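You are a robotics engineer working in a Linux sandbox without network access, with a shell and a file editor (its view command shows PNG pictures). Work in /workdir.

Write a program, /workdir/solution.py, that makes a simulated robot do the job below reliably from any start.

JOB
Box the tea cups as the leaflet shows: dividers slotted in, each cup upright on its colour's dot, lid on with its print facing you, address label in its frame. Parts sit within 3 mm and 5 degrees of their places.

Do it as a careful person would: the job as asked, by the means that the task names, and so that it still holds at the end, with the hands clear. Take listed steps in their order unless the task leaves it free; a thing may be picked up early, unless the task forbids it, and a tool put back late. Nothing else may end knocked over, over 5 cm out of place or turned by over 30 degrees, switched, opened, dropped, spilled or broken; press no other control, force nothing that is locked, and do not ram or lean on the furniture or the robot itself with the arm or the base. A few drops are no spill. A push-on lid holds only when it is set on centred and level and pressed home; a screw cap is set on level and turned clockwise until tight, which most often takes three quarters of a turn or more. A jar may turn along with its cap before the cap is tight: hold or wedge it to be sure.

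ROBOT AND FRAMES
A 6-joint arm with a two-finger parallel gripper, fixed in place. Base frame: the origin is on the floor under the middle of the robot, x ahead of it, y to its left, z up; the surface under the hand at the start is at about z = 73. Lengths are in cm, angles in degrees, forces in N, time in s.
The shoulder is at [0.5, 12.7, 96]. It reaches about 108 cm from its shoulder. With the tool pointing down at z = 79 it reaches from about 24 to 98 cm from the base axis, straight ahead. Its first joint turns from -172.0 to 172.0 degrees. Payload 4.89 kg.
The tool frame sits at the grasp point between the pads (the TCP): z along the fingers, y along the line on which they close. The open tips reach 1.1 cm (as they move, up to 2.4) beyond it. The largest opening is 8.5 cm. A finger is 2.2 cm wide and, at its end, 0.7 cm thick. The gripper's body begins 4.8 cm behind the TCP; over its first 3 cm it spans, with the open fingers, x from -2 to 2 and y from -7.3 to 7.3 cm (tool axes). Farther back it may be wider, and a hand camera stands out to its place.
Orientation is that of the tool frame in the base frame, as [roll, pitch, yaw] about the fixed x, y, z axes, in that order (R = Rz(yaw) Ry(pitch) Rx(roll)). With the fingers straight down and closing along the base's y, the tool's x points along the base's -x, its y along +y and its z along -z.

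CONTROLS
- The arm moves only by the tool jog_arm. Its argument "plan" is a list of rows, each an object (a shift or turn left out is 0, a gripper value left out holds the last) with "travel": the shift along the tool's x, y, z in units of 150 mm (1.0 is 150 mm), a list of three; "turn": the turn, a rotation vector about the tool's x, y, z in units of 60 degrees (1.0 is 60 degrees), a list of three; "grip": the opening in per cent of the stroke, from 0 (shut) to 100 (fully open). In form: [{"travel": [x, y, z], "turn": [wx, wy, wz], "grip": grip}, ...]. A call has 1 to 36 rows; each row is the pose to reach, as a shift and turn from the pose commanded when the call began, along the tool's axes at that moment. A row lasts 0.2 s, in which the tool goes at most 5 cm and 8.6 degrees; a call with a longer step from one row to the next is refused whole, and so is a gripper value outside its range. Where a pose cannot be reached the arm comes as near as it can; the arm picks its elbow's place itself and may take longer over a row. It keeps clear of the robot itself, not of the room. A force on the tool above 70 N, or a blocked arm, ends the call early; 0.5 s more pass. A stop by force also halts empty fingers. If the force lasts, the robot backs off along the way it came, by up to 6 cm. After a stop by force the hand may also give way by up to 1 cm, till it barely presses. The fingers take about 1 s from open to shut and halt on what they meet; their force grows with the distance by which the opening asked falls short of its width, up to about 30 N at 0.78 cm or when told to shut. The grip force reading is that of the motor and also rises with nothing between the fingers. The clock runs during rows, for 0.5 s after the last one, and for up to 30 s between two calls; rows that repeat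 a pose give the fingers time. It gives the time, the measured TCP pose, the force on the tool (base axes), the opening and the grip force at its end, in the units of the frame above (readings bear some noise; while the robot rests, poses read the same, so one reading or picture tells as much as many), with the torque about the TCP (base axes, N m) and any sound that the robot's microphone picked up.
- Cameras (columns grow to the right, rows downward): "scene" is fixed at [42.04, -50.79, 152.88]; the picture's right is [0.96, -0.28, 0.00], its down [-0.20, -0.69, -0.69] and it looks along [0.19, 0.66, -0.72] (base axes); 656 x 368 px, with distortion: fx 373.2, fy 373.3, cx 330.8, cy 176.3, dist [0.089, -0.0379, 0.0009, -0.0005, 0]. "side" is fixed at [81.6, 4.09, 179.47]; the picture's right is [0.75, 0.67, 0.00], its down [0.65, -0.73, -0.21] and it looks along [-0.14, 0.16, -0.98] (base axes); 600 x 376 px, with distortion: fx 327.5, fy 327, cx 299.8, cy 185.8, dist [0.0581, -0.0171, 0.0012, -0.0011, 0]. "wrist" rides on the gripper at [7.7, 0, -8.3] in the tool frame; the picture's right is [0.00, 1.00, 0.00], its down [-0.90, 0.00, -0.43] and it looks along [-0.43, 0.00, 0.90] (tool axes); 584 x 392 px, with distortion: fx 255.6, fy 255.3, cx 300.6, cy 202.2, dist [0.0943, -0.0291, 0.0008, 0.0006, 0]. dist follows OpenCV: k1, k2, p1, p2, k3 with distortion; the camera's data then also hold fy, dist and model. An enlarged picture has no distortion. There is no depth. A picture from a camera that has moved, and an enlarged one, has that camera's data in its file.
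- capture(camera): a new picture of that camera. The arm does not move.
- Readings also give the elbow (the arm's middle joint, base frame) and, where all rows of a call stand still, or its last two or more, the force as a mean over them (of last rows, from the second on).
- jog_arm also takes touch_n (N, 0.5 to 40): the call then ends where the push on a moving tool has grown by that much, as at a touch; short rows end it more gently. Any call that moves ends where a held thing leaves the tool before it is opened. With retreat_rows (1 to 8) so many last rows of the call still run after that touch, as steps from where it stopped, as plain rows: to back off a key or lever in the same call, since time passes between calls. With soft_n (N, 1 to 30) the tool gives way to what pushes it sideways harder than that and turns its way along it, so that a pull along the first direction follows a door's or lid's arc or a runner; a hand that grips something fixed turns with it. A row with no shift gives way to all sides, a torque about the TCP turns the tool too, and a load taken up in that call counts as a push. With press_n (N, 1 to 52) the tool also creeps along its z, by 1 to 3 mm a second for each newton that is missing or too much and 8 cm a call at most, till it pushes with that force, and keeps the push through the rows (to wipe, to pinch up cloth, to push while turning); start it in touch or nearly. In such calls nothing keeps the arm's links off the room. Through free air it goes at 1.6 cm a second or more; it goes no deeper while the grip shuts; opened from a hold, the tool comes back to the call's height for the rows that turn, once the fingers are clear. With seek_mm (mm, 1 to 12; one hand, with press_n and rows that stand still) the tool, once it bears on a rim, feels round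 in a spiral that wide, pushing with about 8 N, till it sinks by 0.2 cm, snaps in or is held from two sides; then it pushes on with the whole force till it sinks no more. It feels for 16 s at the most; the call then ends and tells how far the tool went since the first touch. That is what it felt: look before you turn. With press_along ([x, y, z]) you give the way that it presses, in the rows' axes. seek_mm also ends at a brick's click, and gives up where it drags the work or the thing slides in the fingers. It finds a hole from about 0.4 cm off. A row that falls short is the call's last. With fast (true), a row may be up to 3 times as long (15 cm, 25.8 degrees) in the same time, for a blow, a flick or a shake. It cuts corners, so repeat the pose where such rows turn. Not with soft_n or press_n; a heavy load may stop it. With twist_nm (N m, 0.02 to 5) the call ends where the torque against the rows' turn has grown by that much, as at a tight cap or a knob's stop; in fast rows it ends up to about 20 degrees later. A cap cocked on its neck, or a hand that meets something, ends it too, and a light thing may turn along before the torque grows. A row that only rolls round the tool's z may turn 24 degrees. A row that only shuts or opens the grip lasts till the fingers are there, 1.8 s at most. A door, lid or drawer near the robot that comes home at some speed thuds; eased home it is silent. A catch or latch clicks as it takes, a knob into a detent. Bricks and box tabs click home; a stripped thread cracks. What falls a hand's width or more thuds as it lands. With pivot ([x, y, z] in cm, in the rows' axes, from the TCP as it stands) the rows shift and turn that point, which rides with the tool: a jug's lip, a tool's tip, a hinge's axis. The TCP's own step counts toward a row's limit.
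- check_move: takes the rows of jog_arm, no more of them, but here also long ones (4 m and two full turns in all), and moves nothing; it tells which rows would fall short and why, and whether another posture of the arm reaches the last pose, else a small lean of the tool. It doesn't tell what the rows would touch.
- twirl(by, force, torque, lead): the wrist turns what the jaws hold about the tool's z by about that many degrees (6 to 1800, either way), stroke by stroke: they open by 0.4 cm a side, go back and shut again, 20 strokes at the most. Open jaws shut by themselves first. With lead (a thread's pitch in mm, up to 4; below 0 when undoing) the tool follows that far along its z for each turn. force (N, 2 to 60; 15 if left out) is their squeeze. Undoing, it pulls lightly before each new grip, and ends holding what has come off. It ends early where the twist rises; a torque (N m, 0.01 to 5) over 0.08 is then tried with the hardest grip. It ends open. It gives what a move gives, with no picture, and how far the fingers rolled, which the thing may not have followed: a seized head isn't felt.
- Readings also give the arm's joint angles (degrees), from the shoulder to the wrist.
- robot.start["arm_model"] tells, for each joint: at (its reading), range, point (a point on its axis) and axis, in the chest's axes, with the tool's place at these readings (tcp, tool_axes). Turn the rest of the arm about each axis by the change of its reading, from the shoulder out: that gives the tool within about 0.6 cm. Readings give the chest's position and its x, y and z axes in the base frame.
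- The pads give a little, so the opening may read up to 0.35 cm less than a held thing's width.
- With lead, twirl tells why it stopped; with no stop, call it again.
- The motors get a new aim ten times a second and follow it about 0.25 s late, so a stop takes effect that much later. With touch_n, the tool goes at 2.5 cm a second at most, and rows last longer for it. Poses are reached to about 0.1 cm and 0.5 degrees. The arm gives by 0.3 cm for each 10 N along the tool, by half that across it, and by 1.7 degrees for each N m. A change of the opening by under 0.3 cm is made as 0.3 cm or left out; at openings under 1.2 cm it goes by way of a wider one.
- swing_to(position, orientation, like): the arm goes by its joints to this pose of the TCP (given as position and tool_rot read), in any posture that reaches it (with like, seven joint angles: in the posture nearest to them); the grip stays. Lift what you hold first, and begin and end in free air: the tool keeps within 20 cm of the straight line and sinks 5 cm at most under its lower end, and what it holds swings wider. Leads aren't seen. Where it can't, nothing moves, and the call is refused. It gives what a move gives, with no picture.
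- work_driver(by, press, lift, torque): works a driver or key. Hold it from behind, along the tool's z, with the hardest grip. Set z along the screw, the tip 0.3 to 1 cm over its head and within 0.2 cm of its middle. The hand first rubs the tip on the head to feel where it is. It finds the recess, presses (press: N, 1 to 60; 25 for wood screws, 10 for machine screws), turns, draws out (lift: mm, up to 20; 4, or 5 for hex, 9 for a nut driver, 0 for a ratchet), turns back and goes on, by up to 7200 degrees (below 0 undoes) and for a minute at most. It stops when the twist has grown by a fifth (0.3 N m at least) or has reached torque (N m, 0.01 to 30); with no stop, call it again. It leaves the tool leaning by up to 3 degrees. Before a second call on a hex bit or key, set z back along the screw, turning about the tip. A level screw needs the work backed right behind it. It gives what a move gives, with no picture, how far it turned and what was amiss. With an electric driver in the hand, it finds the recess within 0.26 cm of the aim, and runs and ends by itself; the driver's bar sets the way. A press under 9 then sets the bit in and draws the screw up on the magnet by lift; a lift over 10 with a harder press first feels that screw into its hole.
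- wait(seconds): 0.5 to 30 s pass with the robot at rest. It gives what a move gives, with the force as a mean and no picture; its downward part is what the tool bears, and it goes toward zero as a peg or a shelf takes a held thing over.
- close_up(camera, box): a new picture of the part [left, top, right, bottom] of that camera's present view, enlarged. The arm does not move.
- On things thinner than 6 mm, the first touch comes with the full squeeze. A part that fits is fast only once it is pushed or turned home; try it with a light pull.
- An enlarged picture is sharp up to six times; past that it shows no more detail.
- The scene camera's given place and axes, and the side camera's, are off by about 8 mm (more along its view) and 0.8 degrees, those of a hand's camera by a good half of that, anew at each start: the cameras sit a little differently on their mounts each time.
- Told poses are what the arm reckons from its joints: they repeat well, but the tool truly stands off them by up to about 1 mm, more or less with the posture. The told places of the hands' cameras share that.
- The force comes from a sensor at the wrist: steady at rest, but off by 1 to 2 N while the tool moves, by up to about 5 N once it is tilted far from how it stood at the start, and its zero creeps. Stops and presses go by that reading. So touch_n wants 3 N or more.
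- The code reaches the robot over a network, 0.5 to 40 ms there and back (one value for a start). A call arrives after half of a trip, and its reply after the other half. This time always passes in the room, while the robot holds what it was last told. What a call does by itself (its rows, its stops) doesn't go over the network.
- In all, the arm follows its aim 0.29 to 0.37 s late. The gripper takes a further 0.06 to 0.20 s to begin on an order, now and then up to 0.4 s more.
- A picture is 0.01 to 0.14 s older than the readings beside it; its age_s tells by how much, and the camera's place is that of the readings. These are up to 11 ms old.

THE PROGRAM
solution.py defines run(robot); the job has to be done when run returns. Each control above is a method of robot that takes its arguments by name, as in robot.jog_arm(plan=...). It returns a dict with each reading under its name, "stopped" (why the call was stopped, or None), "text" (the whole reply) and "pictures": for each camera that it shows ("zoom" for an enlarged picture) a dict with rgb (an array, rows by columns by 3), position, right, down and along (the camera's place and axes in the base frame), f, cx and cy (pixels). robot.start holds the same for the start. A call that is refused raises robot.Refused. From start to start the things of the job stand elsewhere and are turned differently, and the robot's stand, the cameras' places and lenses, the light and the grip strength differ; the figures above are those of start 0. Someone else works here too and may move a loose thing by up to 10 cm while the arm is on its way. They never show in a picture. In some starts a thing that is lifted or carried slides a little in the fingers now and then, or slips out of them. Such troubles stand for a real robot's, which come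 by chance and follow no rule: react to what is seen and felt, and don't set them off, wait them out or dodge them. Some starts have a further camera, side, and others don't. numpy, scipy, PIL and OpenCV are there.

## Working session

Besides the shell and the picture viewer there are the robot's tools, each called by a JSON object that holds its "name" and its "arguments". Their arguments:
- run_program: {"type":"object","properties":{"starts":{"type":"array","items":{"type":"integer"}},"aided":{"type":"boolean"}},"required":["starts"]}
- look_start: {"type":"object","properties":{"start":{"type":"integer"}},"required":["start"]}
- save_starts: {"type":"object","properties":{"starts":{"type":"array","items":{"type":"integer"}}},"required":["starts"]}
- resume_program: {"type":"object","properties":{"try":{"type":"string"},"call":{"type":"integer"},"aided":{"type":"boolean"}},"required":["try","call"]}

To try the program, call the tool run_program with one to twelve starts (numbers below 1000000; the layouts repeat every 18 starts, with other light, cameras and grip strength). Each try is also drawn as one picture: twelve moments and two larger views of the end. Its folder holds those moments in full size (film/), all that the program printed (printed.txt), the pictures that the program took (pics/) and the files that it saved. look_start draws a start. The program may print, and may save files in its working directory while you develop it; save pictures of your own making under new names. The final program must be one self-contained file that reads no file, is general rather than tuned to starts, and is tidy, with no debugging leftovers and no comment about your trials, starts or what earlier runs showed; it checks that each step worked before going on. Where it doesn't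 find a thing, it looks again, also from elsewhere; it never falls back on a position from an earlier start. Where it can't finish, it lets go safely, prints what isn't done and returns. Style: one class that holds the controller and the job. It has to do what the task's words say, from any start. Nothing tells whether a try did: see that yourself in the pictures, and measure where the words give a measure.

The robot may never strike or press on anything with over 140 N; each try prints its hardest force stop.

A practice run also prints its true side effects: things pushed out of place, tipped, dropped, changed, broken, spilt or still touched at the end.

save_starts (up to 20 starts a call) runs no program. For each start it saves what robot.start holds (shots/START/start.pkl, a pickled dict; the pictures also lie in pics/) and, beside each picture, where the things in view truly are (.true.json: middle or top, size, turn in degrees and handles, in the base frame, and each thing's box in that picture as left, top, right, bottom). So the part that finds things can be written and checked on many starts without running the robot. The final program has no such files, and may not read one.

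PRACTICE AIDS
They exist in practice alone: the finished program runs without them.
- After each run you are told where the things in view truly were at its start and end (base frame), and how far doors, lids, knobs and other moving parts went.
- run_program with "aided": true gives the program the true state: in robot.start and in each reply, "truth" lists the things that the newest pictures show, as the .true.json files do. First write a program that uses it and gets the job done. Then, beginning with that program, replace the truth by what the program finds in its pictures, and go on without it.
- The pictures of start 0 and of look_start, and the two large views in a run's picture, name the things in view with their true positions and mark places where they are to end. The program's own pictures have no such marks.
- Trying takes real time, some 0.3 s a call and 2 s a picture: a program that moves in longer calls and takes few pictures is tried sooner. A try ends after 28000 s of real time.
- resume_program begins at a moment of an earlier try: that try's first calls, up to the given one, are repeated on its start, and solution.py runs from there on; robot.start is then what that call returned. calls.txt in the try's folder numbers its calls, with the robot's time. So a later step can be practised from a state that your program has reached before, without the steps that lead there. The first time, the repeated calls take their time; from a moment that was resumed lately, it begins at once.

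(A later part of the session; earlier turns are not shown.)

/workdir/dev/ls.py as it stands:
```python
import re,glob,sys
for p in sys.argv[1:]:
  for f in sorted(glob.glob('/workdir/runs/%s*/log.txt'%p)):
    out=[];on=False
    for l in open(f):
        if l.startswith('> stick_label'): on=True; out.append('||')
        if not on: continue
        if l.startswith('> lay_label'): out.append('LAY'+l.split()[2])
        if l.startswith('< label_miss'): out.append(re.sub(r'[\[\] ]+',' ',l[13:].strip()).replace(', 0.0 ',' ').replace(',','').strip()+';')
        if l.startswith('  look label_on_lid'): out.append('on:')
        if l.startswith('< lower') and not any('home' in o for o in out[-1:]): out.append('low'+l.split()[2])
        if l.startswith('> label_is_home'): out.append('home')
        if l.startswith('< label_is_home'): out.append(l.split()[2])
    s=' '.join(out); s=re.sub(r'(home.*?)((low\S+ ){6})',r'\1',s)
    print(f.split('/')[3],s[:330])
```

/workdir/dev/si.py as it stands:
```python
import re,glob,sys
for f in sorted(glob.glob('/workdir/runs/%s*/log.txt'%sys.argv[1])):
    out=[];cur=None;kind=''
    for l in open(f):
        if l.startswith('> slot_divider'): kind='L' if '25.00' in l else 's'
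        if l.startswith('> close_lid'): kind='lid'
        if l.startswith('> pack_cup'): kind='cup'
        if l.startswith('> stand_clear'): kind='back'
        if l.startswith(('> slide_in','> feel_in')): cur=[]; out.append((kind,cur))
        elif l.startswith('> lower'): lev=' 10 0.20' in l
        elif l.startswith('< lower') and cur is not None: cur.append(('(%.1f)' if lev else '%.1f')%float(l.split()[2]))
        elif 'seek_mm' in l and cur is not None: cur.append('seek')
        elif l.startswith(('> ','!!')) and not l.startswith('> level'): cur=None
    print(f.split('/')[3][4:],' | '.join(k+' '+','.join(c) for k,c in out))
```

{"name": "run_program", "arguments": {"starts": [54,55,56,57,58,59,60,61,62,63,64,65]}}

```text
start 54: the program ran to its end; ended at 950 s after 467 calls; force stops 0; side effects: none; picture: runs/045_start54/film.png
truly, at the start (base frame, cm): long divider middle [55.0, 18.0, 75.5], turned -90.0 degrees; short divider middle [67.5, -12.0, 75.5], turned -90.0 degrees; short divider middle [72.0, -12.0, 75.5], turned -90.0 degrees; short divider middle [76.5, -12.0, 75.5], turned -90.0 degrees; short divider middle [81.0, -12.0, 75.5], turned -90.0 degrees; blue tea cup middle [61.6, 8.8, 76.1], turned 17.0 degrees; green tea cup middle [62.6, 32.5, 76.1], turned -168.0 degrees; yellow tea cup middle [60.2, 24.6, 76.1], turned 45.0 degrees; red tea cup middle [54.4, 36.4, 76.1], turned -79.0 degrees; white tea cup middle [67.7, 50.1, 76.1], turned 64.0 degrees; yellow tea cup middle [71.0, 30.6, 76.1], turned 104.0 degrees; red tea cup middle [48.1, 27.6, 76.1], turned -131.0 degrees; white tea cup middle [88.9, 45.8, 76.1], turned -142.0 degrees; blue tea cup middle [59.2, 45.9, 76.1], turned 154.0 degrees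; green tea cup middle [80.8, 34.0, 76.1], turned -167.0 degrees; gift box lid middle [55.2, -13.0, 77.8], turned -84.0 degrees
truly, at the end (base frame, cm): long divider middle [72.5, 12.1, 76.2], turned -90.0 degrees; short divider middle [72.5, 9.6, 76.2], turned 0.0 degrees; short divider middle [72.5, 14.5, 76.2], turned 0.0 degrees; short divider middle [72.4, 19.4, 76.2], turned 0.0 degrees; short divider middle [72.5, 4.7, 76.2], turned 0.0 degrees; blue tea cup middle [74.9, 7.1, 77.3], turned -4.0 degrees; green tea cup middle [74.9, 2.2, 77.3], turned -165.0 degrees; yellow tea cup middle [75.0, 21.8, 77.3], turned 46.0 degrees; red tea cup middle [70.1, 7.1, 77.3], turned -79.0 degrees; white tea cup middle [75.0, 12.0, 77.3], turned 63.0 degrees; yellow tea cup middle [70.0, 12.0, 77.3], turned 119.0 degrees; red tea cup middle [74.9, 16.9, 77.3], turned -131.0 degrees; white tea cup middle [70.1, 2.2, 77.3], turned -142.0 degrees; blue tea cup middle [70.0, 21.9, 77.3], turned 155.0 degrees; green tea cup middle [70.1, 16.9, 77.3], turned -162.0 degrees; gift box lid middle [72.6, 12.1, 79.0], turned -90.0 degrees
!! not home label_is_home #330
!! measure_label #354 the label was not found
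!! not home label_is_home #357
!! measure_label #395 the label was not found
!! not home label_is_home #398
!! measure_label #422 the label was not found
!! not home label_is_home #425
!! measure_label #463 the label was not found
!! not home label_is_home #466
Stopped: the label was not found. Not done: the label.

start 55: the program ran to its end; ended at 786 s after 371 calls; force stops 0; side effects: none; picture: runs/045_start55/film.png
truly, at the start (base frame, cm): long divider middle [65.0, 33.0, 75.5], turned -90.0 degrees; short divider middle [77.5, 3.0, 75.5], turned -90.0 degrees; short divider middle [82.0, 3.0, 75.5], turned -90.0 degrees; short divider middle [86.5, 3.0, 75.5], turned -90.0 degrees; short divider middle [91.0, 3.0, 75.5], turned -90.0 degrees; blue tea cup middle [59.8, 47.8, 76.1], turned 136.0 degrees; green tea cup middle [70.4, 43.4, 76.1], turned -87.0 degrees; yellow tea cup middle [81.2, 53.4, 76.1], turned -91.0 degrees; red tea cup middle [60.2, 26.0, 76.1], turned 37.0 degrees; white tea cup middle [71.4, 31.1, 76.1], turned 123.0 degrees; yellow tea cup middle [86.9, 60.9, 76.1], turned -111.0 degrees; red tea cup middle [74.5, 50.6, 76.1], turned -94.0 degrees; white tea cup middle [59.7, 59.3, 76.1], turned -3.0 degrees; blue tea cup middle [87.4, 50.6, 76.1], turned 92.0 degrees; green tea cup middle [79.7, 60.1, 76.1], turned -164.0 degrees; gift box lid middle [65.4, 1.2, 77.8], turned -87.0 degrees
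truly, at the end (base frame, cm): long divider middle [82.5, 27.1, 76.2], turned -90.0 degrees; short divider middle [82.5, 24.6, 76.2], turned -180.0 degrees; short divider middle [82.4, 29.5, 76.2], turned -180.0 degrees; short divider middle [82.5, 19.7, 76.2], turned 180.0 degrees; short divider middle [82.5, 34.5, 76.2], turned -180.0 degrees; blue tea cup middle [85.0, 22.1, 77.3], turned 136.0 degrees; green tea cup middle [85.0, 17.3, 77.3], turned -86.0 degrees; yellow tea cup middle [84.8, 36.9, 77.3], turned -91.0 degrees; red tea cup middle [84.9, 32.0, 77.3], turned 36.0 degrees; white tea cup middle [84.9, 27.0, 77.3], turned 108.0 degrees; yellow tea cup middle [80.0, 27.0, 77.3], turned -111.0 degrees; red tea cup middle [80.0, 22.1, 77.3], turned -94.0 degrees; white tea cup middle [80.0, 17.2, 77.3], turned -3.0 degrees; blue tea cup middle [80.0, 36.8, 77.3], turned 92.0 degrees; green tea cup middle [79.9, 32.0, 77.3], turned -164.0 degrees; gift box lid middle [82.4, 27.1, 79.0], turned -90.0 degrees
Done: the cups are boxed, the lid is on and the label is in its frame.

start 56: the program ran to its end; ended at 821 s after 397 calls; force stops 0; side effects: none; picture: runs/045_start56/film.png
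truly, at the start (base frame, cm): long divider middle [55.0, -22.0, 75.5], turned -90.0 degrees; short divider middle [67.5, -52.0, 75.5], turned -90.0 degrees; short divider middle [72.0, -52.0, 75.5], turned -90.0 degrees; short divider middle [76.5, -52.0, 75.5], turned -90.0 degrees; short divider middle [81.0, -52.0, 75.5], turned -90.0 degrees; blue tea cup middle [50.1, -8.4, 76.1], turned -44.0 degrees; green tea cup middle [50.2, -18.2, 76.1], turned -105.0 degrees; yellow tea cup middle [53.7, 6.2, 76.1], turned 135.0 degrees; red tea cup middle [62.6, -23.3, 76.1], turned -176.0 degrees; white tea cup middle [77.3, 0.4, 76.1], turned -9.0 degrees; yellow tea cup middle [80.1, -9.8, 76.1], turned -166.0 degrees; red tea cup middle [66.3, 6.7, 76.1], turned 167.0 degrees; white tea cup middle [90.2, 1.2, 76.1], turned -26.0 degrees; blue tea cup middle [73.0, -6.6, 76.1], turned -89.0 degrees; green tea cup middle [61.2, -30.8, 76.1], turned -73.0 degrees; gift box lid middle [57.1, -56.4, 77.8], turned -97.0 degrees
truly, at the end (base frame, cm): long divider middle [72.4, -28.0, 76.2], turned -90.0 degrees; short divider middle [72.4, -35.4, 76.2], turned 0.0 degrees; short divider middle [72.4, -25.5, 76.2], turned 0.0 degrees; short divider middle [72.4, -20.7, 76.2], turned 0.0 degrees; short divider middle [72.4, -30.5, 76.2], turned 0.0 degrees; blue tea cup middle [74.8, -32.9, 77.3], turned -45.0 degrees; green tea cup middle [74.9, -37.8, 77.3], turned -105.0 degrees; yellow tea cup middle [74.9, -18.2, 77.3], turned 135.0 degrees; red tea cup middle [70.0, -33.0, 77.3], turned 154.0 degrees; white tea cup middle [74.9, -28.0, 77.3], turned -9.0 degrees; yellow tea cup middle [70.0, -28.1, 77.3], turned -151.0 degrees; red tea cup middle [74.9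, -23.1, 77.3], turned 167.0 degrees; white tea cup middle [70.0, -37.8, 77.3], turned -26.0 degrees; blue tea cup middle [70.0, -18.2, 77.3], turned -88.0 degrees; green tea cup middle [70.0, -23.1, 77.3], turned -83.0 degrees; gift box lid middle [72.5, -28.0, 79.0], turned -90.0 degrees
!! slot_divider #89 a divider slipped out of the fingers
!! not home divider_is_home #92
Done: the cups are boxed, the lid is on and the label is in its frame.

start 57: the program ran to its end; ended at 892 s after 421 calls; force stops 0; side effects: none; picture: runs/045_start57/film.png
truly, at the start (base frame, cm): long divider middle [60.0, 18.0, 75.5], turned -90.0 degrees; short divider middle [72.5, -12.0, 75.5], turned -90.0 degrees; short divider middle [77.0, -12.0, 75.5], turned -90.0 degrees; short divider middle [81.5, -12.0, 75.5], turned -90.0 degrees; short divider middle [86.0, -12.0, 75.5], turned -90.0 degrees; blue tea cup middle [94.0, 44.0, 76.1], turned -80.0 degrees; green tea cup middle [65.4, 25.7, 76.1], turned 25.0 degrees; yellow tea cup middle [77.5, 48.0, 76.1], turned -178.0 degrees; red tea cup middle [68.2, 40.3, 76.1], turned 116.0 degrees; white tea cup middle [76.5, 31.2, 76.1], turned 130.0 degrees; yellow tea cup middle [67.7, 32.8, 76.1], turned -14.0 degrees; red tea cup middle [55.0, 32.8, 76.1], turned -106.0 degrees; white tea cup middle [60.7, 47.3, 76.1], turned -159.0 degrees; blue tea cup middle [66.9, 18.0, 76.1], turned 75.0 degrees; green tea cup middle [57.6, 39.5, 76.1], turned -15.0 degrees; gift box lid middle [61.6, -16.3, 77.8], turned -90.0 degrees
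truly, at the end (base frame, cm): long divider middle [77.5, 12.1, 76.2], turned -90.0 degrees; short divider middle [77.5, 9.6, 76.2], turned 0.0 degrees; short divider middle [77.5, 19.4, 76.2], turned 0.0 degrees; short divider middle [77.6, 4.7, 76.2], turned 0.0 degrees; short divider middle [77.6, 14.5, 76.2], turned 0.0 degrees; blue tea cup middle [75.1, 21.9, 77.3], turned -81.0 degrees; green tea cup middle [80.0, 2.2, 77.3], turned 25.0 degrees; yellow tea cup middle [75.1, 12.1, 77.3], turned -179.0 degrees; red tea cup middle [75.1, 7.2, 77.3], turned 106.0 degrees; white tea cup middle [80.0, 12.1, 77.3], turned 131.0 degrees; yellow tea cup middle [80.0, 21.9, 77.3], turned -14.0 degrees; red tea cup middle [80.0, 16.9, 77.3], turned -102.0 degrees; white tea cup middle [75.1, 2.3, 77.3], turned 1.0 degrees; blue tea cup middle [79.9, 7.2, 77.3], turned 50.0 degrees; green tea cup middle [75.1, 16.9, 77.3], turned -15.0 degrees; gift box lid middle [77.5, 12.1, 79.0], turned -90.0 degrees
!! take_cup #153 a white cup is not where it was seen
!! not home cup_is_home #157
!! put_cup #209 a white cup slipped out of the fingers
!! not home cup_is_home #213
Done: the cups are boxed, the lid is on and the label is in its frame.

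start 58: the program ran to its end; ended at 739 s after 345 calls; force stops 0; side effects: none; picture: runs/045_start58/film.png
truly, at the start (base frame, cm): long divider middle [65.0, 23.0, 75.5], turned -90.0 degrees; short divider middle [77.5, -7.0, 75.5], turned -90.0 degrees; short divider middle [82.0, -7.0, 75.5], turned -90.0 degrees; short divider middle [86.5, -7.0, 75.5], turned -90.0 degrees; short divider middle [91.0, -7.0, 75.5], turned -90.0 degrees; blue tea cup middle [56.6, 40.1, 76.1], turned -115.0 degrees; green tea cup middle [56.5, 31.5, 76.1], turned -55.0 degrees; yellow tea cup middle [66.0, 53.4, 76.1], turned -13.0 degrees; red tea cup middle [58.9, 20.1, 76.1], turned -171.0 degrees; white tea cup middle [84.4, 49.0, 76.1], turned 82.0 degrees; yellow tea cup middle [96.8, 39.9, 76.1], turned 89.0 degrees; red tea cup middle [70.6, 44.5, 76.1], turned 44.0 degrees; white tea cup middle [71.3, 25.1, 76.1], turned -164.0 degrees; blue tea cup middle [77.7, 37.6, 76.1], turned 83.0 degrees; green tea cup middle [63.9, 47.3, 76.1], turned -87.0 degrees; gift box lid middle [65.8, -12.0, 77.8], turned 104.0 degrees
truly, at the end (base frame, cm): long divider middle [82.4, 17.0, 76.2], turned -90.0 degrees; short divider middle [82.4, 24.3, 76.2], turned 0.0 degrees; short divider middle [82.4, 14.5, 76.2], turned 0.0 degrees; short divider middle [82.4, 9.7, 76.2], turned 0.0 degrees; short divider middle [82.5, 19.4, 76.2], turned 0.0 degrees; blue tea cup middle [85.0, 12.1, 77.3], turned -116.0 degrees; green tea cup middle [84.9, 7.2, 77.3], turned -55.0 degrees; yellow tea cup middle [85.0, 26.8, 77.3], turned -18.0 degrees; red tea cup middle [85.0, 21.9, 77.3], turned -171.0 degrees; white tea cup middle [80.1, 7.2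, 77.3], turned 81.0 degrees; yellow tea cup middle [80.1, 16.9, 77.3], turned 88.0 degrees; red tea cup middle [80.1, 12.1, 77.3], turned 44.0 degrees; white tea cup middle [84.9, 17.1, 77.3], turned -179.0 degrees; blue tea cup middle [80.1, 26.8, 77.3], turned 83.0 degrees; green tea cup middle [80.1, 21.9, 77.3], turned -87.0 degrees; gift box lid middle [82.5, 17.1, 79.0], turned -90.0 degrees
Done: the cups are boxed, the lid is on and the label is in its frame.

start 59: the program ran to its end; ended at 769 s after 371 calls; force stops 0; side effects: none; picture: runs/045_start59/film.png
truly, at the start (base frame, cm): long divider middle [50.0, 33.0, 75.5], turned -90.0 degrees; short divider middle [62.5, 3.0, 75.5], turned -90.0 degrees; short divider middle [67.0, 3.0, 75.5], turned -90.0 degrees; short divider middle [71.5, 3.0, 75.5], turned -90.0 degrees; short divider middle [76.0, 3.0, 75.5], turned -90.0 degrees; blue tea cup middle [44.8, 23.6, 76.1], turned 101.0 degrees; green tea cup middle [44.7, 45.2, 76.1], turned -65.0 degrees; yellow tea cup middle [41.8, 32.2, 76.1], turned 103.0 degrees; red tea cup middle [62.5, 55.1, 76.1], turned -151.0 degrees; white tea cup middle [71.0, 46.5, 76.1], turned 59.0 degrees; yellow tea cup middle [55.9, 24.5, 76.1], turned -129.0 degrees; red tea cup middle [59.5, 64.0, 76.1], turned -18.0 degrees; white tea cup middle [56.6, 39.0, 76.1], turned -47.0 degrees; blue tea cup middle [90.7, 52.5, 76.1], turned -51.0 degrees; green tea cup middle [54.8, 49.3, 76.1], turned -18.0 degrees; gift box lid middle [48.9, 0.7, 77.8], turned -91.0 degrees
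truly, at the end (base frame, cm): long divider middle [67.5, 27.1, 76.2], turned -90.0 degrees; short divider middle [67.5, 34.4, 76.2], turned 180.0 degrees; short divider middle [67.4, 19.7, 76.2], turned 180.0 degrees; short divider middle [67.5, 29.5, 76.2], turned -180.0 degrees; short divider middle [67.5, 24.6, 76.2], turned -180.0 degrees; blue tea cup middle [69.9, 22.1, 77.3], turned 101.0 degrees; green tea cup middle [69.9, 17.3, 77.3], turned -65.0 degrees; yellow tea cup middle [69.9, 36.8, 77.3], turned 104.0 degrees; red tea cup middle [69.9, 32.0, 77.3], turned -151.0 degrees; white tea cup middle [65.0, 17.3, 77.3], turned 59.0 degrees; yellow tea cup middle [65.0, 27.1, 77.3], turned -134.0 degrees; red tea cup middle [65.0, 22.1, 77.3], turned -18.0 degrees; white tea cup middle [69.9, 27.1, 77.3], turned -66.0 degrees; blue tea cup middle [65.0, 36.8, 77.3], turned -55.0 degrees; green tea cup middle [65.0, 31.9, 77.3], turned -17.0 degrees; gift box lid middle [67.5, 27.0, 79.0], turned -90.0 degrees
!! close_lid #284 the lid was not found
!! not home lid_is_home #287
Done: the cups are boxed, the lid is on and the label is in its frame.

start 60: the program ran to its end; ended at 706 s after 329 calls; force stops 0; side effects: none; picture: runs/045_start60/film.png
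truly, at the start (base frame, cm): long divider middle [50.0, 18.0, 75.5], turned -90.0 degrees; short divider middle [62.5, -12.0, 75.5], turned -90.0 degrees; short divider middle [67.0, -12.0, 75.5], turned -90.0 degrees; short divider middle [71.5, -12.0, 75.5], turned -90.0 degrees; short divider middle [76.0, -12.0, 75.5], turned -90.0 degrees; blue tea cup middle [88.8, 37.1, 76.1], turned 34.0 degrees; green tea cup middle [79.5, 34.0, 76.1], turned 60.0 degrees; yellow tea cup middle [57.2, 29.2, 76.1], turned -167.0 degrees; red tea cup middle [67.9, 31.6, 76.1], turned 149.0 degrees; white tea cup middle [53.4, 37.4, 76.1], turned 140.0 degrees; yellow tea cup middle [81.3, 42.7, 76.1], turned 86.0 degrees; red tea cup middle [56.8, 10.6, 76.1], turned 171.0 degrees; white tea cup middle [70.9, 40.0, 76.1], turned 54.0 degrees; blue tea cup middle [63.0, 40.2, 76.1], turned 91.0 degrees; green tea cup middle [74.5, 48.2, 76.1], turned -154.0 degrees; gift box lid middle [52.2, -14.2, 77.8], turned -85.0 degrees
truly, at the end (base frame, cm): long divider middle [67.4, 12.0, 76.2], turned -90.0 degrees; short divider middle [67.5, 4.7, 76.2], turned 0.0 degrees; short divider middle [67.4, 9.5, 76.2], turned 0.0 degrees; short divider middle [67.4, 19.4, 76.2], turned 0.0 degrees; short divider middle [67.4, 14.5, 76.2], turned 0.0 degrees; blue tea cup middle [65.0, 21.8, 77.3], turned 34.0 degrees; green tea cup middle [70.0, 2.2, 77.3], turned 61.0 degrees; yellow tea cup middle [69.9, 21.9, 77.3], turned -167.0 degrees; red tea cup middle [65.0, 7.1, 77.3], turned 149.0 degrees; white tea cup middle [70.0, 12.0, 77.3], turned 140.0 degrees; yellow tea cup middle [64.9, 12.2, 77.3], turned 86.0 degrees; red tea cup middle [69.9, 16.9, 77.3], turned 145.0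 degrees; white tea cup middle [65.0, 2.2, 77.3], turned 54.0 degrees; blue tea cup middle [69.9, 7.1, 77.3], turned 91.0 degrees; green tea cup middle [65.1, 16.9, 77.3], turned -154.0 degrees; gift box lid middle [67.6, 12.1, 79.0], turned -90.0 degrees
Done: the cups are boxed, the lid is on and the label is in its frame.

start 61: the program ran to its end; ended at 967 s after 464 calls; force stops 0; side effects: none; picture: runs/045_start61/film.png
truly, at the start (base frame, cm): long divider middle [55.0, 28.0, 75.5], turned -90.0 degrees; short divider middle [67.5, -2.0, 75.5], turned -90.0 degrees; short divider middle [72.0, -2.0, 75.5], turned -90.0 degrees; short divider middle [76.5, -2.0, 75.5], turned -90.0 degrees; short divider middle [81.0, -2.0, 75.5], turned -90.0 degrees; blue tea cup middle [82.2, 56.8, 76.1], turned 22.0 degrees; green tea cup middle [60.6, 35.5, 76.1], turned 102.0 degrees; yellow tea cup middle [61.7, 43.3, 76.1], turned 162.0 degrees; red tea cup middle [55.0, 55.6, 76.1], turned 135.0 degrees; white tea cup middle [69.4, 42.0, 76.1], turned -147.0 degrees; yellow tea cup middle [76.9, 42.0, 76.1], turned 113.0 degrees; red tea cup middle [63.7, 52.0, 76.1], turned -65.0 degrees; white tea cup middle [72.9, 50.2, 76.1], turned 74.0 degrees; blue tea cup middle [73.7, 57.9, 76.1], turned -132.0 degrees; green tea cup middle [60.8, 24.9, 76.1], turned 120.0 degrees; gift box lid middle [56.9, -4.0, 77.8], turned 87.0 degrees
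truly, at the end (base frame, cm): long divider middle [72.5, 21.9, 76.2], turned -90.0 degrees; short divider middle [72.6, 24.4, 76.2], turned 0.0 degrees; short divider middle [72.6, 29.3, 76.2], turned 0.0 degrees; short divider middle [72.5, 14.6, 76.2], turned 0.0 degrees; short divider middle [72.6, 19.5, 76.2], turned 0.0 degrees; blue tea cup middle [70.1, 31.8, 77.3], turned 63.0 degrees; green tea cup middle [70.2, 26.8, 77.3], turned 102.0 degrees; yellow tea cup middle [75.0, 31.8, 77.3], turned 162.0 degrees; red tea cup middle [75.0, 26.9, 77.3], turned 135.0 degrees; white tea cup middle [75.0, 21.9, 77.3], turned -147.0 degrees; yellow tea cup middle [70.1, 21.9, 77.3], turned 113.0 degrees; red tea cup middle [70.2, 17.0, 77.3], turned -70.0 degrees; white tea cup middle [70.1, 12.1, 77.3], turned 68.0 degrees; blue tea cup middle [75.0, 17.1, 77.3], turned -131.0 degrees; green tea cup middle [75.0, 12.1, 77.3], turned 115.0 degrees; gift box lid middle [72.5, 21.9, 79.0], turned -90.0 degrees
!! slot_divider #76 a divider slipped out of the fingers
!! not home divider_is_home #79
!! put_cup #286 a blue cup slipped out of the fingers
!! not home cup_is_home #290
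!! put_cup #347 a blue cup slipped out of the fingers
!! not home cup_is_home #351
Done: the cups are boxed, the lid is on and the label is in its frame.

start 62: the program ran to its end; ended at 825 s after 394 calls; force stops 0; side effects: none; picture: runs/045_start62/film.png
truly, at the start (base frame, cm): long divider middle [70.0, 13.0, 75.5], turned -90.0 degrees; short divider middle [82.5, -17.0, 75.5], turned -90.0 degrees; short divider middle [87.0, -17.0, 75.5], turned -90.0 degrees; short divider middle [91.5, -17.0, 75.5], turned -90.0 degrees; short divider middle [96.0, -17.0, 75.5], turned -90.0 degrees; blue tea cup middle [85.4, 33.8, 76.1], turned 24.0 degrees; green tea cup middle [65.7, 5.8, 76.1], turned -103.0 degrees; yellow tea cup middle [65.6, 14.8, 76.1], turned 118.0 degrees; red tea cup middle [79.1, 25.9, 76.1], turned 165.0 degrees; white tea cup middle [86.4, 25.3, 76.1], turned -60.0 degrees; yellow tea cup middle [93.6, 41.5, 76.1], turned -62.0 degrees; red tea cup middle [62.7, 26.4, 76.1], turned 30.0 degrees; white tea cup middle [69.6, 43.2, 76.1], turned 160.0 degrees; blue tea cup middle [77.2, 11.3, 76.1], turned 107.0 degrees; green tea cup middle [77.8, 36.5, 76.1], turned 42.0 degrees; gift box lid middle [69.5, -15.5, 77.8], turned 98.0 degrees
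truly, at the end (base frame, cm): long divider middle [87.5, 7.0, 76.2], turned -90.0 degrees; short divider middle [87.6, 9.4, 76.2], turned 0.0 degrees; short divider middle [87.5, 14.4, 76.2], turned 0.0 degrees; short divider middle [87.5, -0.3, 76.2], turned 0.0 degrees; short divider middle [87.5, 4.6, 76.2], turned 0.0 degrees; blue tea cup middle [85.1, 16.8, 77.3], turned 25.0 degrees; green tea cup middle [89.9, -2.7, 77.3], turned -106.0 degrees; yellow tea cup middle [90.0, 16.9, 77.3], turned 118.0 degrees; red tea cup middle [85.0, 2.1, 77.3], turned 166.0 degrees; white tea cup middle [85.0, -2.8, 77.3], turned -50.0 degrees; yellow tea cup middle [85.1, 7.1, 77.3], turned -62.0 degrees; red tea cup middle [89.9, 11.9, 77.3], turned 29.0 degrees; white tea cup middle [89.9, 7.0, 77.3], turned 161.0 degrees; blue tea cup middle [89.9, 2.1, 77.3], turned 77.0 degrees; green tea cup middle [85.1, 12.0, 77.3], turned 38.0 degrees; gift box lid middle [87.5, 7.0, 79.0], turned -90.0 degrees
!! slot_divider #93 a divider slipped out of the fingers
!! not home divider_is_home #96
!! close_lid #304 the lid slipped out of the fingers
!! not home lid_is_home #307
Done: the cups are boxed, the lid is on and the label is in its frame.

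start 63: the program ran to its end; ended at 1194 s after 566 calls; force stops 0; side effects: none; picture: runs/045_start63/film.png
truly, at the start (base frame, cm): long divider middle [55.0, 23.0, 75.5], turned -90.0 degrees; short divider middle [67.5, -7.0, 75.5], turned -90.0 degrees; short divider middle [72.0, -7.0, 75.5], turned -90.0 degrees; short divider middle [76.5, -7.0, 75.5], turned -90.0 degrees; short divider middle [81.0, -7.0, 75.5], turned -90.0 degrees; blue tea cup middle [60.3, 38.1, 76.1], turned -29.0 degrees; green tea cup middle [70.0, 45.4, 76.1], turned -101.0 degrees; yellow tea cup middle [50.2, 51.5, 76.1], turned -130.0 degrees; red tea cup middle [48.7, 42.9, 76.1], turned 105.0 degrees; white tea cup middle [78.1, 48.7, 76.1], turned 99.0 degrees; yellow tea cup middle [78.5, 39.0, 76.1], turned 132.0 degrees; red tea cup middle [64.3, 55.8, 76.1], turned 40.0 degrees; white tea cup middle [94.4, 47.0, 76.1], turned 145.0 degrees; blue tea cup middle [61.7, 28.9, 76.1], turned -38.0 degrees; green tea cup middle [62.8, 47.0, 76.1], turned 101.0 degrees; gift box lid middle [56.1, -6.4, 77.8], turned -94.0 degrees
truly, at the end (base frame, cm): long divider middle [72.5, 17.0, 76.2], turned -90.0 degrees; short divider middle [72.6, 19.5, 76.2], turned 0.0 degrees; short divider middle [72.5, 24.4, 76.2], turned 0.0 degrees; short divider middle [72.5, 14.6, 76.2], turned 0.0 degrees; short divider middle [72.6, 9.7, 76.2], turned 0.0 degrees; blue tea cup middle [70.0, 26.9, 77.3], turned -29.0 degrees; green tea cup middle [70.0, 22.0, 77.3], turned -101.0 degrees; yellow tea cup middle [75.0, 26.9, 77.3], turned -130.0 degrees; red tea cup middle [75.0, 22.0, 77.3], turned 105.0 degrees; white tea cup middle [74.9,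 17.1, 77.3], turned 99.0 degrees; yellow tea cup middle [70.0, 17.1, 77.3], turned 133.0 degrees; red tea cup middle [70.1, 12.2, 77.3], turned 40.0 degrees; white tea cup middle [70.0, 7.3, 77.3], turned 145.0 degrees; blue tea cup middle [74.9, 12.2, 77.3], turned -58.0 degrees; green tea cup middle [75.0, 7.3, 77.3], turned 100.0 degrees; gift box lid middle [72.6, 16.9, 79.0], turned -90.0 degrees
!! slot_divider #69 no divider was found
!! not home divider_is_home #72
!! slot_divider #90 a divider is not where it was seen
!! not home divider_is_home #93
!! slot_divider #111 a divider is not where it was seen
!! not home divider_is_home #114
!! slot_divider #137 the jaws missed a divider
!! not home divider_is_home #140
!! close_lid #368 the lid was not found
!! not home lid_is_home #371
!! measure_label #426 the label was not found
!! not home label_is_home #429
!! measure_label #453 the label was not found
!! not home label_is_home #456
!! measure_label #494 the label was not found
!! not home label_is_home #497
!! measure_label #521 the label was not found
!! not home label_is_home #524
!! measure_label #562 the label was not found
!! not home label_is_home #565
Stopped: the label was not found. Not done: the label.

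start 64: the program ran to its end; ended at 1044 s after 494 calls; force stops 0; side effects: none; picture: runs/045_start64/film.png
truly, at the start (base frame, cm): long divider middle [65.0, 23.0, 75.5], turned -90.0 degrees; short divider middle [77.5, -7.0, 75.5], turned -90.0 degrees; short divider middle [82.0, -7.0, 75.5], turned -90.0 degrees; short divider middle [86.5, -7.0, 75.5], turned -90.0 degrees; short divider middle [91.0, -7.0, 75.5], turned -90.0 degrees; blue tea cup middle [75.0, 36.6, 76.1], turned 3.0 degrees; green tea cup middle [78.9, 51.7, 76.1], turned -76.0 degrees; yellow tea cup middle [89.8, 54.7, 76.1], turned -44.0 degrees; red tea cup middle [71.8, 43.2, 76.1], turned 30.0 degrees; white tea cup middle [93.4, 35.5, 76.1], turned -35.0 degrees; yellow tea cup middle [94.9, 28.7, 76.1], turned -84.0 degrees; red tea cup middle [70.1, 22.6, 76.1], turned 65.0 degrees; white tea cup middle [68.6, 52.4, 76.1], turned 38.0 degrees; blue tea cup middle [98.5, 48.9, 76.1], turned 117.0 degrees; green tea cup middle [59.4, 32.4, 76.1], turned 119.0 degrees; gift box lid middle [65.2, -8.3, 77.8], turned -93.0 degrees
truly, at the end (base frame, cm): long divider middle [82.5, 17.0, 76.2], turned -90.0 degrees; short divider middle [82.5, 24.4, 76.2], turned 0.0 degrees; short divider middle [82.5, 19.5, 76.2], turned 0.0 degrees; short divider middle [82.5, 14.6, 76.2], turned 0.0 degrees; short divider middle [82.5, 9.7, 76.2], turned 0.0 degrees; blue tea cup middle [84.8, 12.3, 77.3], turned 3.0 degrees; green tea cup middle [80.0, 22.0, 77.3], turned -77.0 degrees; yellow tea cup middle [80.0, 17.2, 77.3], turned -41.0 degrees; red tea cup middle [80.1, 12.2, 77.3], turned 30.0 degrees; white tea cup middle [79.9, 7.4, 77.3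], turned -39.0 degrees; yellow tea cup middle [84.9, 26.9, 77.3], turned -83.0 degrees; red tea cup middle [84.8, 22.1, 77.3], turned 65.0 degrees; white tea cup middle [85.0, 17.1, 77.3], turned 38.0 degrees; blue tea cup middle [80.0, 26.9, 77.3], turned 117.0 degrees; green tea cup middle [84.9, 7.3, 77.3], turned 119.0 degrees; gift box lid middle [82.5, 17.0, 79.0], turned -90.0 degrees
!! slide_in #195 a divider does not go into its place
!! not home divider_is_home #206
Done: the cups are boxed, the lid is on and the label is in its frame.

start 65: the program ran to its end; ended at 822 s after 417 calls; force stops 0; side effects: none; picture: runs/045_start65/film.png
truly, at the start (base frame, cm): long divider middle [60.0, 23.0, 75.5], turned -90.0 degrees; short divider middle [72.5, -7.0, 75.5], turned -90.0 degrees; short divider middle [77.0, -7.0, 75.5], turned -90.0 degrees; short divider middle [81.5, -7.0, 75.5], turned -90.0 degrees; short divider middle [86.0, -7.0, 75.5], turned -90.0 degrees; blue tea cup middle [64.9, 7.8, 76.1], turned -27.0 degrees; green tea cup middle [83.6, 46.3, 76.1], turned 2.0 degrees; yellow tea cup middle [67.8, 35.2, 76.1], turned 77.0 degrees; red tea cup middle [55.5, 47.1, 76.1], turned 136.0 degrees; white tea cup middle [76.1, 45.2, 76.1], turned -57.0 degrees; yellow tea cup middle [66.3, 16.4, 76.1], turned -81.0 degrees; red tea cup middle [53.8, 35.2, 76.1], turned 107.0 degrees; white tea cup middle [78.0, 37.4, 76.1], turned -6.0 degrees; blue tea cup middle [97.4, 41.1, 76.1], turned -98.0 degrees; green tea cup middle [65.1, 24.2, 76.1], turned 112.0 degrees; gift box lid middle [60.7, -10.8, 77.8], turned -94.0 degrees
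truly, at the end (base frame, cm): long divider middle [77.5, 17.0, 76.2], turned -90.0 degrees; short divider middle [77.5, 24.3, 76.2], turned 0.0 degrees; short divider middle [77.4, 19.5, 76.2], turned 0.0 degrees; short divider middle [77.5, 14.5, 76.2], turned 0.0 degrees; short divider middle [77.6, 9.6, 76.2], turned 0.0 degrees; blue tea cup middle [80.0, 12.1, 77.3], turned -37.0 degrees; green tea cup middle [75.0, 21.9, 77.3], turned 2.0 degrees; yellow tea cup middle [75.0, 17.1, 77.3], turned 77.0 degrees; red tea cup middle [75.0, 12.1, 77.3], turned 135.0 degrees; white tea cup middle [75.0, 7.2, 77.3], turned -57.0 degrees; yellow tea cup middle [80.0, 26.8, 77.3], turned -95.0 degrees; red tea cup middle [79.9, 21.9, 77.3], turned 107.0 degrees; white tea cup middle [79.9, 17.0, 77.3], turned -7.0 degrees; blue tea cup middle [75.1, 26.8, 77.3], turned -97.0 degrees; green tea cup middle [79.9, 7.1, 77.3], turned 118.0 degrees; gift box lid middle [77.6, 17.0, 79.0], turned -90.0 degrees
!! take_cup #185 a green cup is not where it was seen
!! not home cup_is_home #189
Done: the cups are boxed, the lid is on and the label is in its frame.
```

```bash
cd /workdir && python3 dev/si.py 045; python3 dev/ls.py 045; for s in 54 63; do echo == $s; grep -n -A32 '> stick_label' runs/045_start$s/log.txt | cut -c1-220 | head -70; done
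```

```text
start54 L 3.8,3.7,0.1 | s 0.1 | s 0.1 | s 0.0 | s -0.0 | lid 0.4,1.5
start55 L 0.0 | s -0.0 | s 0.1 | s -0.0 | s 0.1 | lid 4.4,seek,0.3,1.5
start56 L 3.8,3.4,(0.5),0.1 | s 0.1 | s 3.9,4.7,(0.6),4.2,0.2 | s 0.0 | s 4.0,4.0,4.1,0.1 | lid 0.5,1.5
start57 L 0.1 | s 0.1 | s -0.0 | s 0.1 | s 0.1 | lid 0.4,1.5
start58 L 0.1 | s 0.0 | s 0.4 | s 0.1 | s 1.8 | lid 0.4,1.5
start59 L 0.1 | s -0.0 | s 3.8,0.0 | s 3.9,0.0 | s 0.1 | lid 0.4,1.5
start60 L 0.0 | s 0.0 | s -0.0 | s 0.0 | s 0.1 | lid 0.5,1.4
start61 L -0.0 | s 0.0 | s 0.1 | s 0.0 | s -0.0 | lid 4.3,seek,0.3,1.5
start62 L -0.0 | s 0.0 | s 0.1 | s 0.0 | s 0.0 | lid 0.4,1.5
start63 L 0.0 | s 0.1 | s 0.0 | s 0.1 | s 0.0 | lid 0.5,1.4
start64 L 0.1 | s 0.0 | s -0.0 | s 0.0 | s 3.9,4.2,5.0,(1.5),3.7,3.9,3.9,3.9,3.8,4.4,(1.5),4.0,3.7,4.0,4.3,(1.5),2.6,(1.2),4.0 | back 0.8 | s 0.1 | lid 4.4,seek,0.3,1.5
start65 L 0.1 | s 1.7 | s 4.0,4.0,4.0,4.0,4.0,4.0,4.0,4.0,4.0,3.9,3.9,4.0,4.0,0.0 | s 0.0 | s 0.1 | lid 0.5,1.5
045_start54 || LAY#319 0.1 0.01 -0.81; low1.00 home on: 2.78 0.01 0.73; False || home on: 2.78 0.01 0.72; False || home on: 2.79 0.01 0.76; False || home on: 2.78 0.01 0.75; False || home on: 2.78 0.01 0.74; False
045_start55 || LAY#345 0.08 -0.1 -0.32; low0.96 home on: 0.04 -0.11 -0.11; on: 0.05 -0.11 -0.20; True
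045_start56 || LAY#368 -0.06 -0.18 0.14; 0.02 -0.04 -0.36; low1.09 home on: -0.03 0.05 -0.51; on: -0.03 0.04 -0.51; True
045_start57 || LAY#392 -0.28 -0.09 -0.04; -0.04 -0.02 -0.01; low1.31 home on: -0.02 0.03 0.01; on: -0.02 0.03 0.06; True
045_start58 || LAY#319 0.0 0.01 -1.32; low0.96 home on: 0.03 -0.04 0.10; on: 0.03 -0.04 0.11; True
045_start59 || LAY#345 -0.05 0.04 -0.38; low1.00 home on: 0.0 0.01 0.48; on: 0.01 0.01 0.41; True
045_start60 || LAY#297 -0.19 -0.07 -0.09; 0.16 0.02 -0.66; 0.1 -0.06 0.31; low1.09 home on: 0.02 -0.06 0.58; on: 0.02 -0.06 0.50; True
045_start61 || LAY#438 -0.06 0.05 -0.38; low1.06 home on: -0.04 -0.07 0.07; on: -0.03 -0.07 0.06; True
045_start62 || LAY#365 -0.2 -0.06 0.44; 0.06 0.03 -0.17; low1.19 home on: 0.06 0.05 -0.20; on: 0.06 0.05 -0.39; True
045_start63 || home on: False || home on: False || home on: False || home on: False || home on: False
045_start64 || LAY#465 0.11 0.15 0.43; 0.01 0.03 0.03; low0.95 home on: 0.03 0.03 0.37; on: 0.03 0.04 0.39; True
045_start65 || LAY#391 -0.02 -0.08 0.59; low1.06 home on: 0.0 -0.08 0.13; on: 0.01 -0.08 0.12; True
== 54
643:> stick_label #308
644-> take_label #308
645-> measure_label #308
646-    #309 t 647.7 16  [80.08, -23.12, 83.05] [180.0, -19.9, -179.7] F [1.0, -0.9, -0.2] M [0.13, 0.16, -0.05] o 8.52 0.1 
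647-  look measure_label #310
648-  = fit_level {place=[75.99, -23.09, 76.46] yaw=0.04 share=1.00}
649-  = fit_label {place=[75.99, -23.09, 76.46] yaw=0.04 share=1.00}
650-< measure_label {place=[75.99, -23.09, 76.46] yaw=0.04 share=1.00}
651-    #311 t 653.0 22  [70.39, -23.08, 80.79] [-134.9, -0.2, -90.0] F [-2.4, 1.7, 0.0] M [-0.13, -0.28, -0.16] o 5.04 0.0 
652-    #312 t 654.9 6  [72.84, -23.06, 78.39] [-134.9, -0.2, -90.0] F [-3.0, 1.8, -0.6] M [-0.14, -0.4, -0.18] o 5.04 0.1 
653-    #313 t 656.1 2  [72.84, -23.05, 78.39] [-134.9, -0.2, -90.0] F [-2.9, 1.9, -0.7] M [-0.15, -0.41, -0.18] o 3.52 0.1 
654-    #314 t 657.1 2  [72.7, -23.06, 78.6] [-134.9, -0.2, -90.0] F [-1.9, 2.4, -0.5] M [-0.2, -0.27, -0.23] o 3.04 0.1 
655-    #315 t 658.2 2  [72.53, -23.06, 78.69] [-134.9, -0.2, -90.1] F [-3.5, 1.8, -0.3] M [-0.13, -0.33, -0.16] o 2.44 0.7 
656-    #316 t 659.2 2  [72.39, -23.17, 78.9] [-134.9, -0.2, -90.1] F [-2.4, 1.2, -0.2] M [-0.09, -0.29, -0.12] o 1.64 0.1 
657-    #317 t 660.2 2  [72.31, -23.08, 78.91] [-134.9, -0.2, -90.1] F [-2.6, 1.3, -0.4] M [-0.1, -0.34, -0.13] o 1.64 0.0 
658-    #318 t 662.1 3  [72.28, -23.09, 79.06] [-134.7, -0.2, -90.0] F [-0.92, 2.02, 1.32] M [-0.07, -0.49, -0.09] o 0.04 28.2 
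659-    #319 t 663.9 6  [72.28, -23.11, 83.96] [-134.9, -0.2, -90.1] F [-2.9, 1.8, -0.3] M [-0.15, -0.37, -0.18] o 0.04 27.9 
660-> lay_label #319
661-    #320 t 668.4 19  [72.39, 3.98, 89.25] [-152.1, -0.1, -179.9] F [-0.7, -0.3, 0.5] M [0.04, -0.06, 0.06] o 0.04 28.3 
662-    #321 t 672.0 15  [72.43, 6.58, 84.64] [-152.1, -0.1, -179.9] F [-0.9, -0.7, 0.7] M [0.07, 0.0, 0.02] o 0.04 28.1 
663-  look lay_label #322
664-  = fit_level {place=[72.47, 3.55, 81.04] yaw=-90.68 share=1.00}
665-  = fit_label {place=[72.47, 3.55, 81.04] yaw=-90.68 share=1.00}
666-> label_miss view {place=[72.47, 3.55, 81.04] yaw=-90.68 share=1.00} #322
667-  = fit_level {place=[72.45, 3.64, 81.04] yaw=-89.87 share=1.00}
668-< label_miss [[0.1, 0.01, 0.0] -0.81]
669-    #323 t 674.7 10  [72.43, 4.83, 84.82] [179.1, 0.1, -179.8] F [0.7, -0.9, 0.0] M [0.09, 0.03, 0.0] o 0.04 28.8 
670-> leave_label #323
671-    #324 t 675.9 3  [72.43, 4.83, 84.83] [179.1, 0.1, -179.8] F [0.22, -0.44, -0.15] M [0.07, 0.01, 0.0] o 0.52 0.1 
672-> lower [72.45, 4.84, 82.43] 8 0.20 #324
673-    #325 t 678.7 13 {'touch_n': 8} [72.41, 4.83, 83.43] [179.1, 0.0, -179.8] F [0.2, -0.8, 1.3] M [0.14, 0.02, -0.01] o 0.52 0.0 stopped in row 11: the force on the tool changed by as much as was asked; the commanded
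674-< lower 1.00
675-    #326 t 683.9 23  [72.41, 5.64, 86.61] [179.1, 0.1, -179.8] F [-0.6, -0.4, 0.1] M [0.07, -0.09, -0.02] o 0.52 0.0 
--
711:> stick_label #346
712-> take_label #346
713-> measure_label #346
714-    #347 t 721.6 9  [81.87, -19.33, 83.02] [-179.8, -19.9, 179.8] F [1.5, -1.1, 0.8] M [0.15, 0.18, -0.06] o 8.48 0.1 
715-  look measure_label #348
716-  = fit_level {place=[78.63, -22.12, 76.46] yaw=180.00 share=0.00}
717-  = fit_label None
718-    #349 t 724.5 10  [79.37, -19.29, 83.98] [179.9, -0.1, -179.7] F [0.1, 0.0, 0.6] M [0.04, 0.02, 0.0] o 8.48 0.1 
719-  look measure_label #350
720-  = fit_level {place=[67.76, -13.12, 76.46] yaw=89.36 share=0.28}
721-  = fit_label None
722-    #351 t 728.4 15  [79.62, -16.31, 83.36] [179.9, -15.1, -119.8] F [1.2, -0.8, 0.4] M [0.13, 0.18, -0.05] o 8.48 0.1 
723-  look measure_label #352
724-  = fit_level {place=[68.63, -13.71, 76.46] yaw=91.55 share=0.12}
725-  = fit_label None
726-    #353 t 734.0 23  [79.56, -22.24, 83.31] [-179.9, -15.0, 119.9] F [0.6, -0.9, 1.1] M [0.13, 0.08, 0.0] o 8.48 0.0 
727-  look measure_label #354
728-  = fit_level {place=[78.21, -21.54, 76.46] yaw=189.63 share=0.00}
729-  = fit_label None
730-!! measure_label the label was not found
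731-!! take_label the label was not found
732-!! stick_label the label was not found
733-> stand_clear #354
734-    #355 t 736.3 7  [79.54, -22.24, 88.98] [-179.9, -15.0, 119.9] F [0.8, -0.5, 0.6] M [0.08, 0.09, -0.01] o 8.48 0.2 
735-> label_is_home #355
736-    #356 t 739.3 12  [76.4, 3.69, 86.59] [-179.8, -19.9, 179.8] F [0.9, -1.8, 1.5] M [0.25, 0.07, -0.1] o 8.48 0.1 
737-  look label_on_lid #357
738-  = fit_level {place=[72.52, 1.04, 81.04] yaw=271.04 share=1.00}
739-  = fit_label {place=[72.52, 1.04, 81.04] yaw=271.04 share=1.00}
740-> label_miss view {place=[72.52, 1.04, 81.04] yaw=271.04 share=1.00} #357
741-  = fit_level {place=[72.49, 3.83, 81.04] yaw=-89.68 share=0.88}
742-< label_miss [[2.78, 0.01, 0.0] 0.72]
743-< label_is_home False
--
781:> stick_label #387
782-> take_label #387
== 63
876:> stick_label #418
877-> take_label #418
878-> measure_label #418
879-    #419 t 891.0 25  [90.32, 57.84, 83.09] [-180.0, 39.7, 179.8] F [0.3, 0.6, -2.3] M [-0.06, -0.22, -0.06] o 8.53 0.1 
880-  look measure_label #420
881-  = fit_level {place=[93.09, 59.54, 76.53] yaw=352.28 share=0.05}
882-  = fit_label None
883-    #421 t 893.7 8  [90.3, 57.83, 83.14] [-180.0, 39.7, 179.8] F [0.2, 0.2, -2.3] M [0.0, -0.25, -0.02] o 8.53 0.0 
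884-  look measure_label #422
885-  = fit_level {place=[94.74, 59.56, 76.53] yaw=347.79 share=0.12}
886-  = fit_label None
887-    #423 t 898.6 19  [92.31, 55.22, 83.36] [179.9, 35.0, -120.2] F [-0.9, 0.2, -1.2] M [0.03, -0.15, -0.07] o 8.53 0.1 
888-  look measure_label #424
889-  = fit_level {place=[100.95, 50.22, 76.53] yaw=257.99 share=0.00}
890-  = fit_label None
891-    #425 t 904.7 25  [77.57, 51.33, 82.85] [-179.9, 44.9, 120.0] F [1.0, 0.8, -0.9] M [-0.11, 0.01, -0.14] o 8.53 0.0 
892-  look measure_label #426
893-  = fit_level {place=[97.3, 50.74, 76.53] yaw=291.55 share=0.23}
894-  = fit_label None
895-!! measure_label the label was not found
896-!! take_label the label was not found
897-!! stick_label the label was not found
898-> stand_clear #426
899-    #427 t 907.3 8  [77.58, 51.38, 88.99] [-179.9, 44.8, 120.1] F [1.2, 0.6, -1.4] M [-0.13, 0.0, -0.15] o 8.53 0.0 
900-> label_is_home #427
901-    #428 t 911.4 17  [76.52, 8.59, 86.7] [-179.9, -20.0, 179.9] F [-0.7, 0.2, 2.1] M [-0.03, -0.14, 0.03] o 8.53 0.1 
902-  look label_on_lid #429
903-  = fit_level {place=[72.22, 5.9, 81.11] yaw=-0.24 share=0.00}
904-  = fit_label None
905-> label_miss view None #429
906-  = fit_level {place=[72.64, 8.61, 81.11] yaw=-90.07 share=1.00}
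907-< label_is_home False
908-> survey #429
--
932:> stick_label #445
933-> take_label #445
934-> measure_label #445
935-    #446 t 951.0 28  [90.2, 57.85, 83.23] [179.8, 40.1, 179.8] F [0.0, 0.1, -2.9] M [0.0, -0.34, -0.02] o 8.53 0.0 
936-  look measure_label #447
937-  = fit_level {place=[98.53, 50.51, 76.53] yaw=268.66 share=0.00}
938-  = fit_label None
939-    #448 t 953.6 8  [90.18, 57.85, 83.19] [179.8, 40.1, 179.8] F [-0.4, -0.3, -2.3] M [0.05, -0.31, 0.03] o 8.53 0.1 
940-  look measure_label #449
941-  = fit_level {place=[94.37, 59.08, 76.53] yaw=350.45 share=0.12}
942-  = fit_label None
943-    #450 t 958.5 19  [92.31, 55.24, 83.53] [-179.9, 35.0, -120.0] F [-0.9, -0.1, -1.6] M [0.09, -0.18, -0.05] o 8.53 0.0 
944-  look measure_label #451
945-  = fit_level {place=[101.21, 50.36, 76.53] yaw=257.79 share=0.00}
946-  = fit_label None
947-    #452 t 964.6 25  [77.51, 51.33, 82.91] [-180.0, 45.1, 120.1] F [0.4, 0.9, -0.7] M [-0.09, -0.04, -0.07] o 8.53 0.1 
948-  look measure_label #453
949-  = fit_level {place=[97.08, 50.43, 76.53] yaw=304.18 share=0.28}
950-  = fit_label None
951-!! measure_label the label was not found
952-!! take_label the label was not found
953-!! stick_label the label was not found
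954-> stand_clear #453
955-    #454 t 967.2 8  [77.48, 51.33, 89.0] [-180.0, 45.0, 120.1] F [0.4, 0.6, -1.9] M [-0.19, -0.11, -0.08] o 8.53 0.1 
956-> label_is_home #454
957-    #455 t 971.3 17  [76.61, 8.6, 86.75] [-179.9, -19.9, -180.0] F [-0.7, 0.0, 1.6] M [0.0, -0.13, 0.02] o 8.53 0.1 
958-  look label_on_lid #456
959-  = fit_level {place=[72.21, 5.83, 81.11] yaw=-0.09 share=0.00}
960-  = fit_label None
961-> label_miss view None #456
962-  = fit_level {place=[72.65, 8.59, 81.11] yaw=-90.07 share=1.00}
963-< label_is_home False
964-> survey #456
--
1003:> stick_label #486
1004-> take_label #486
```

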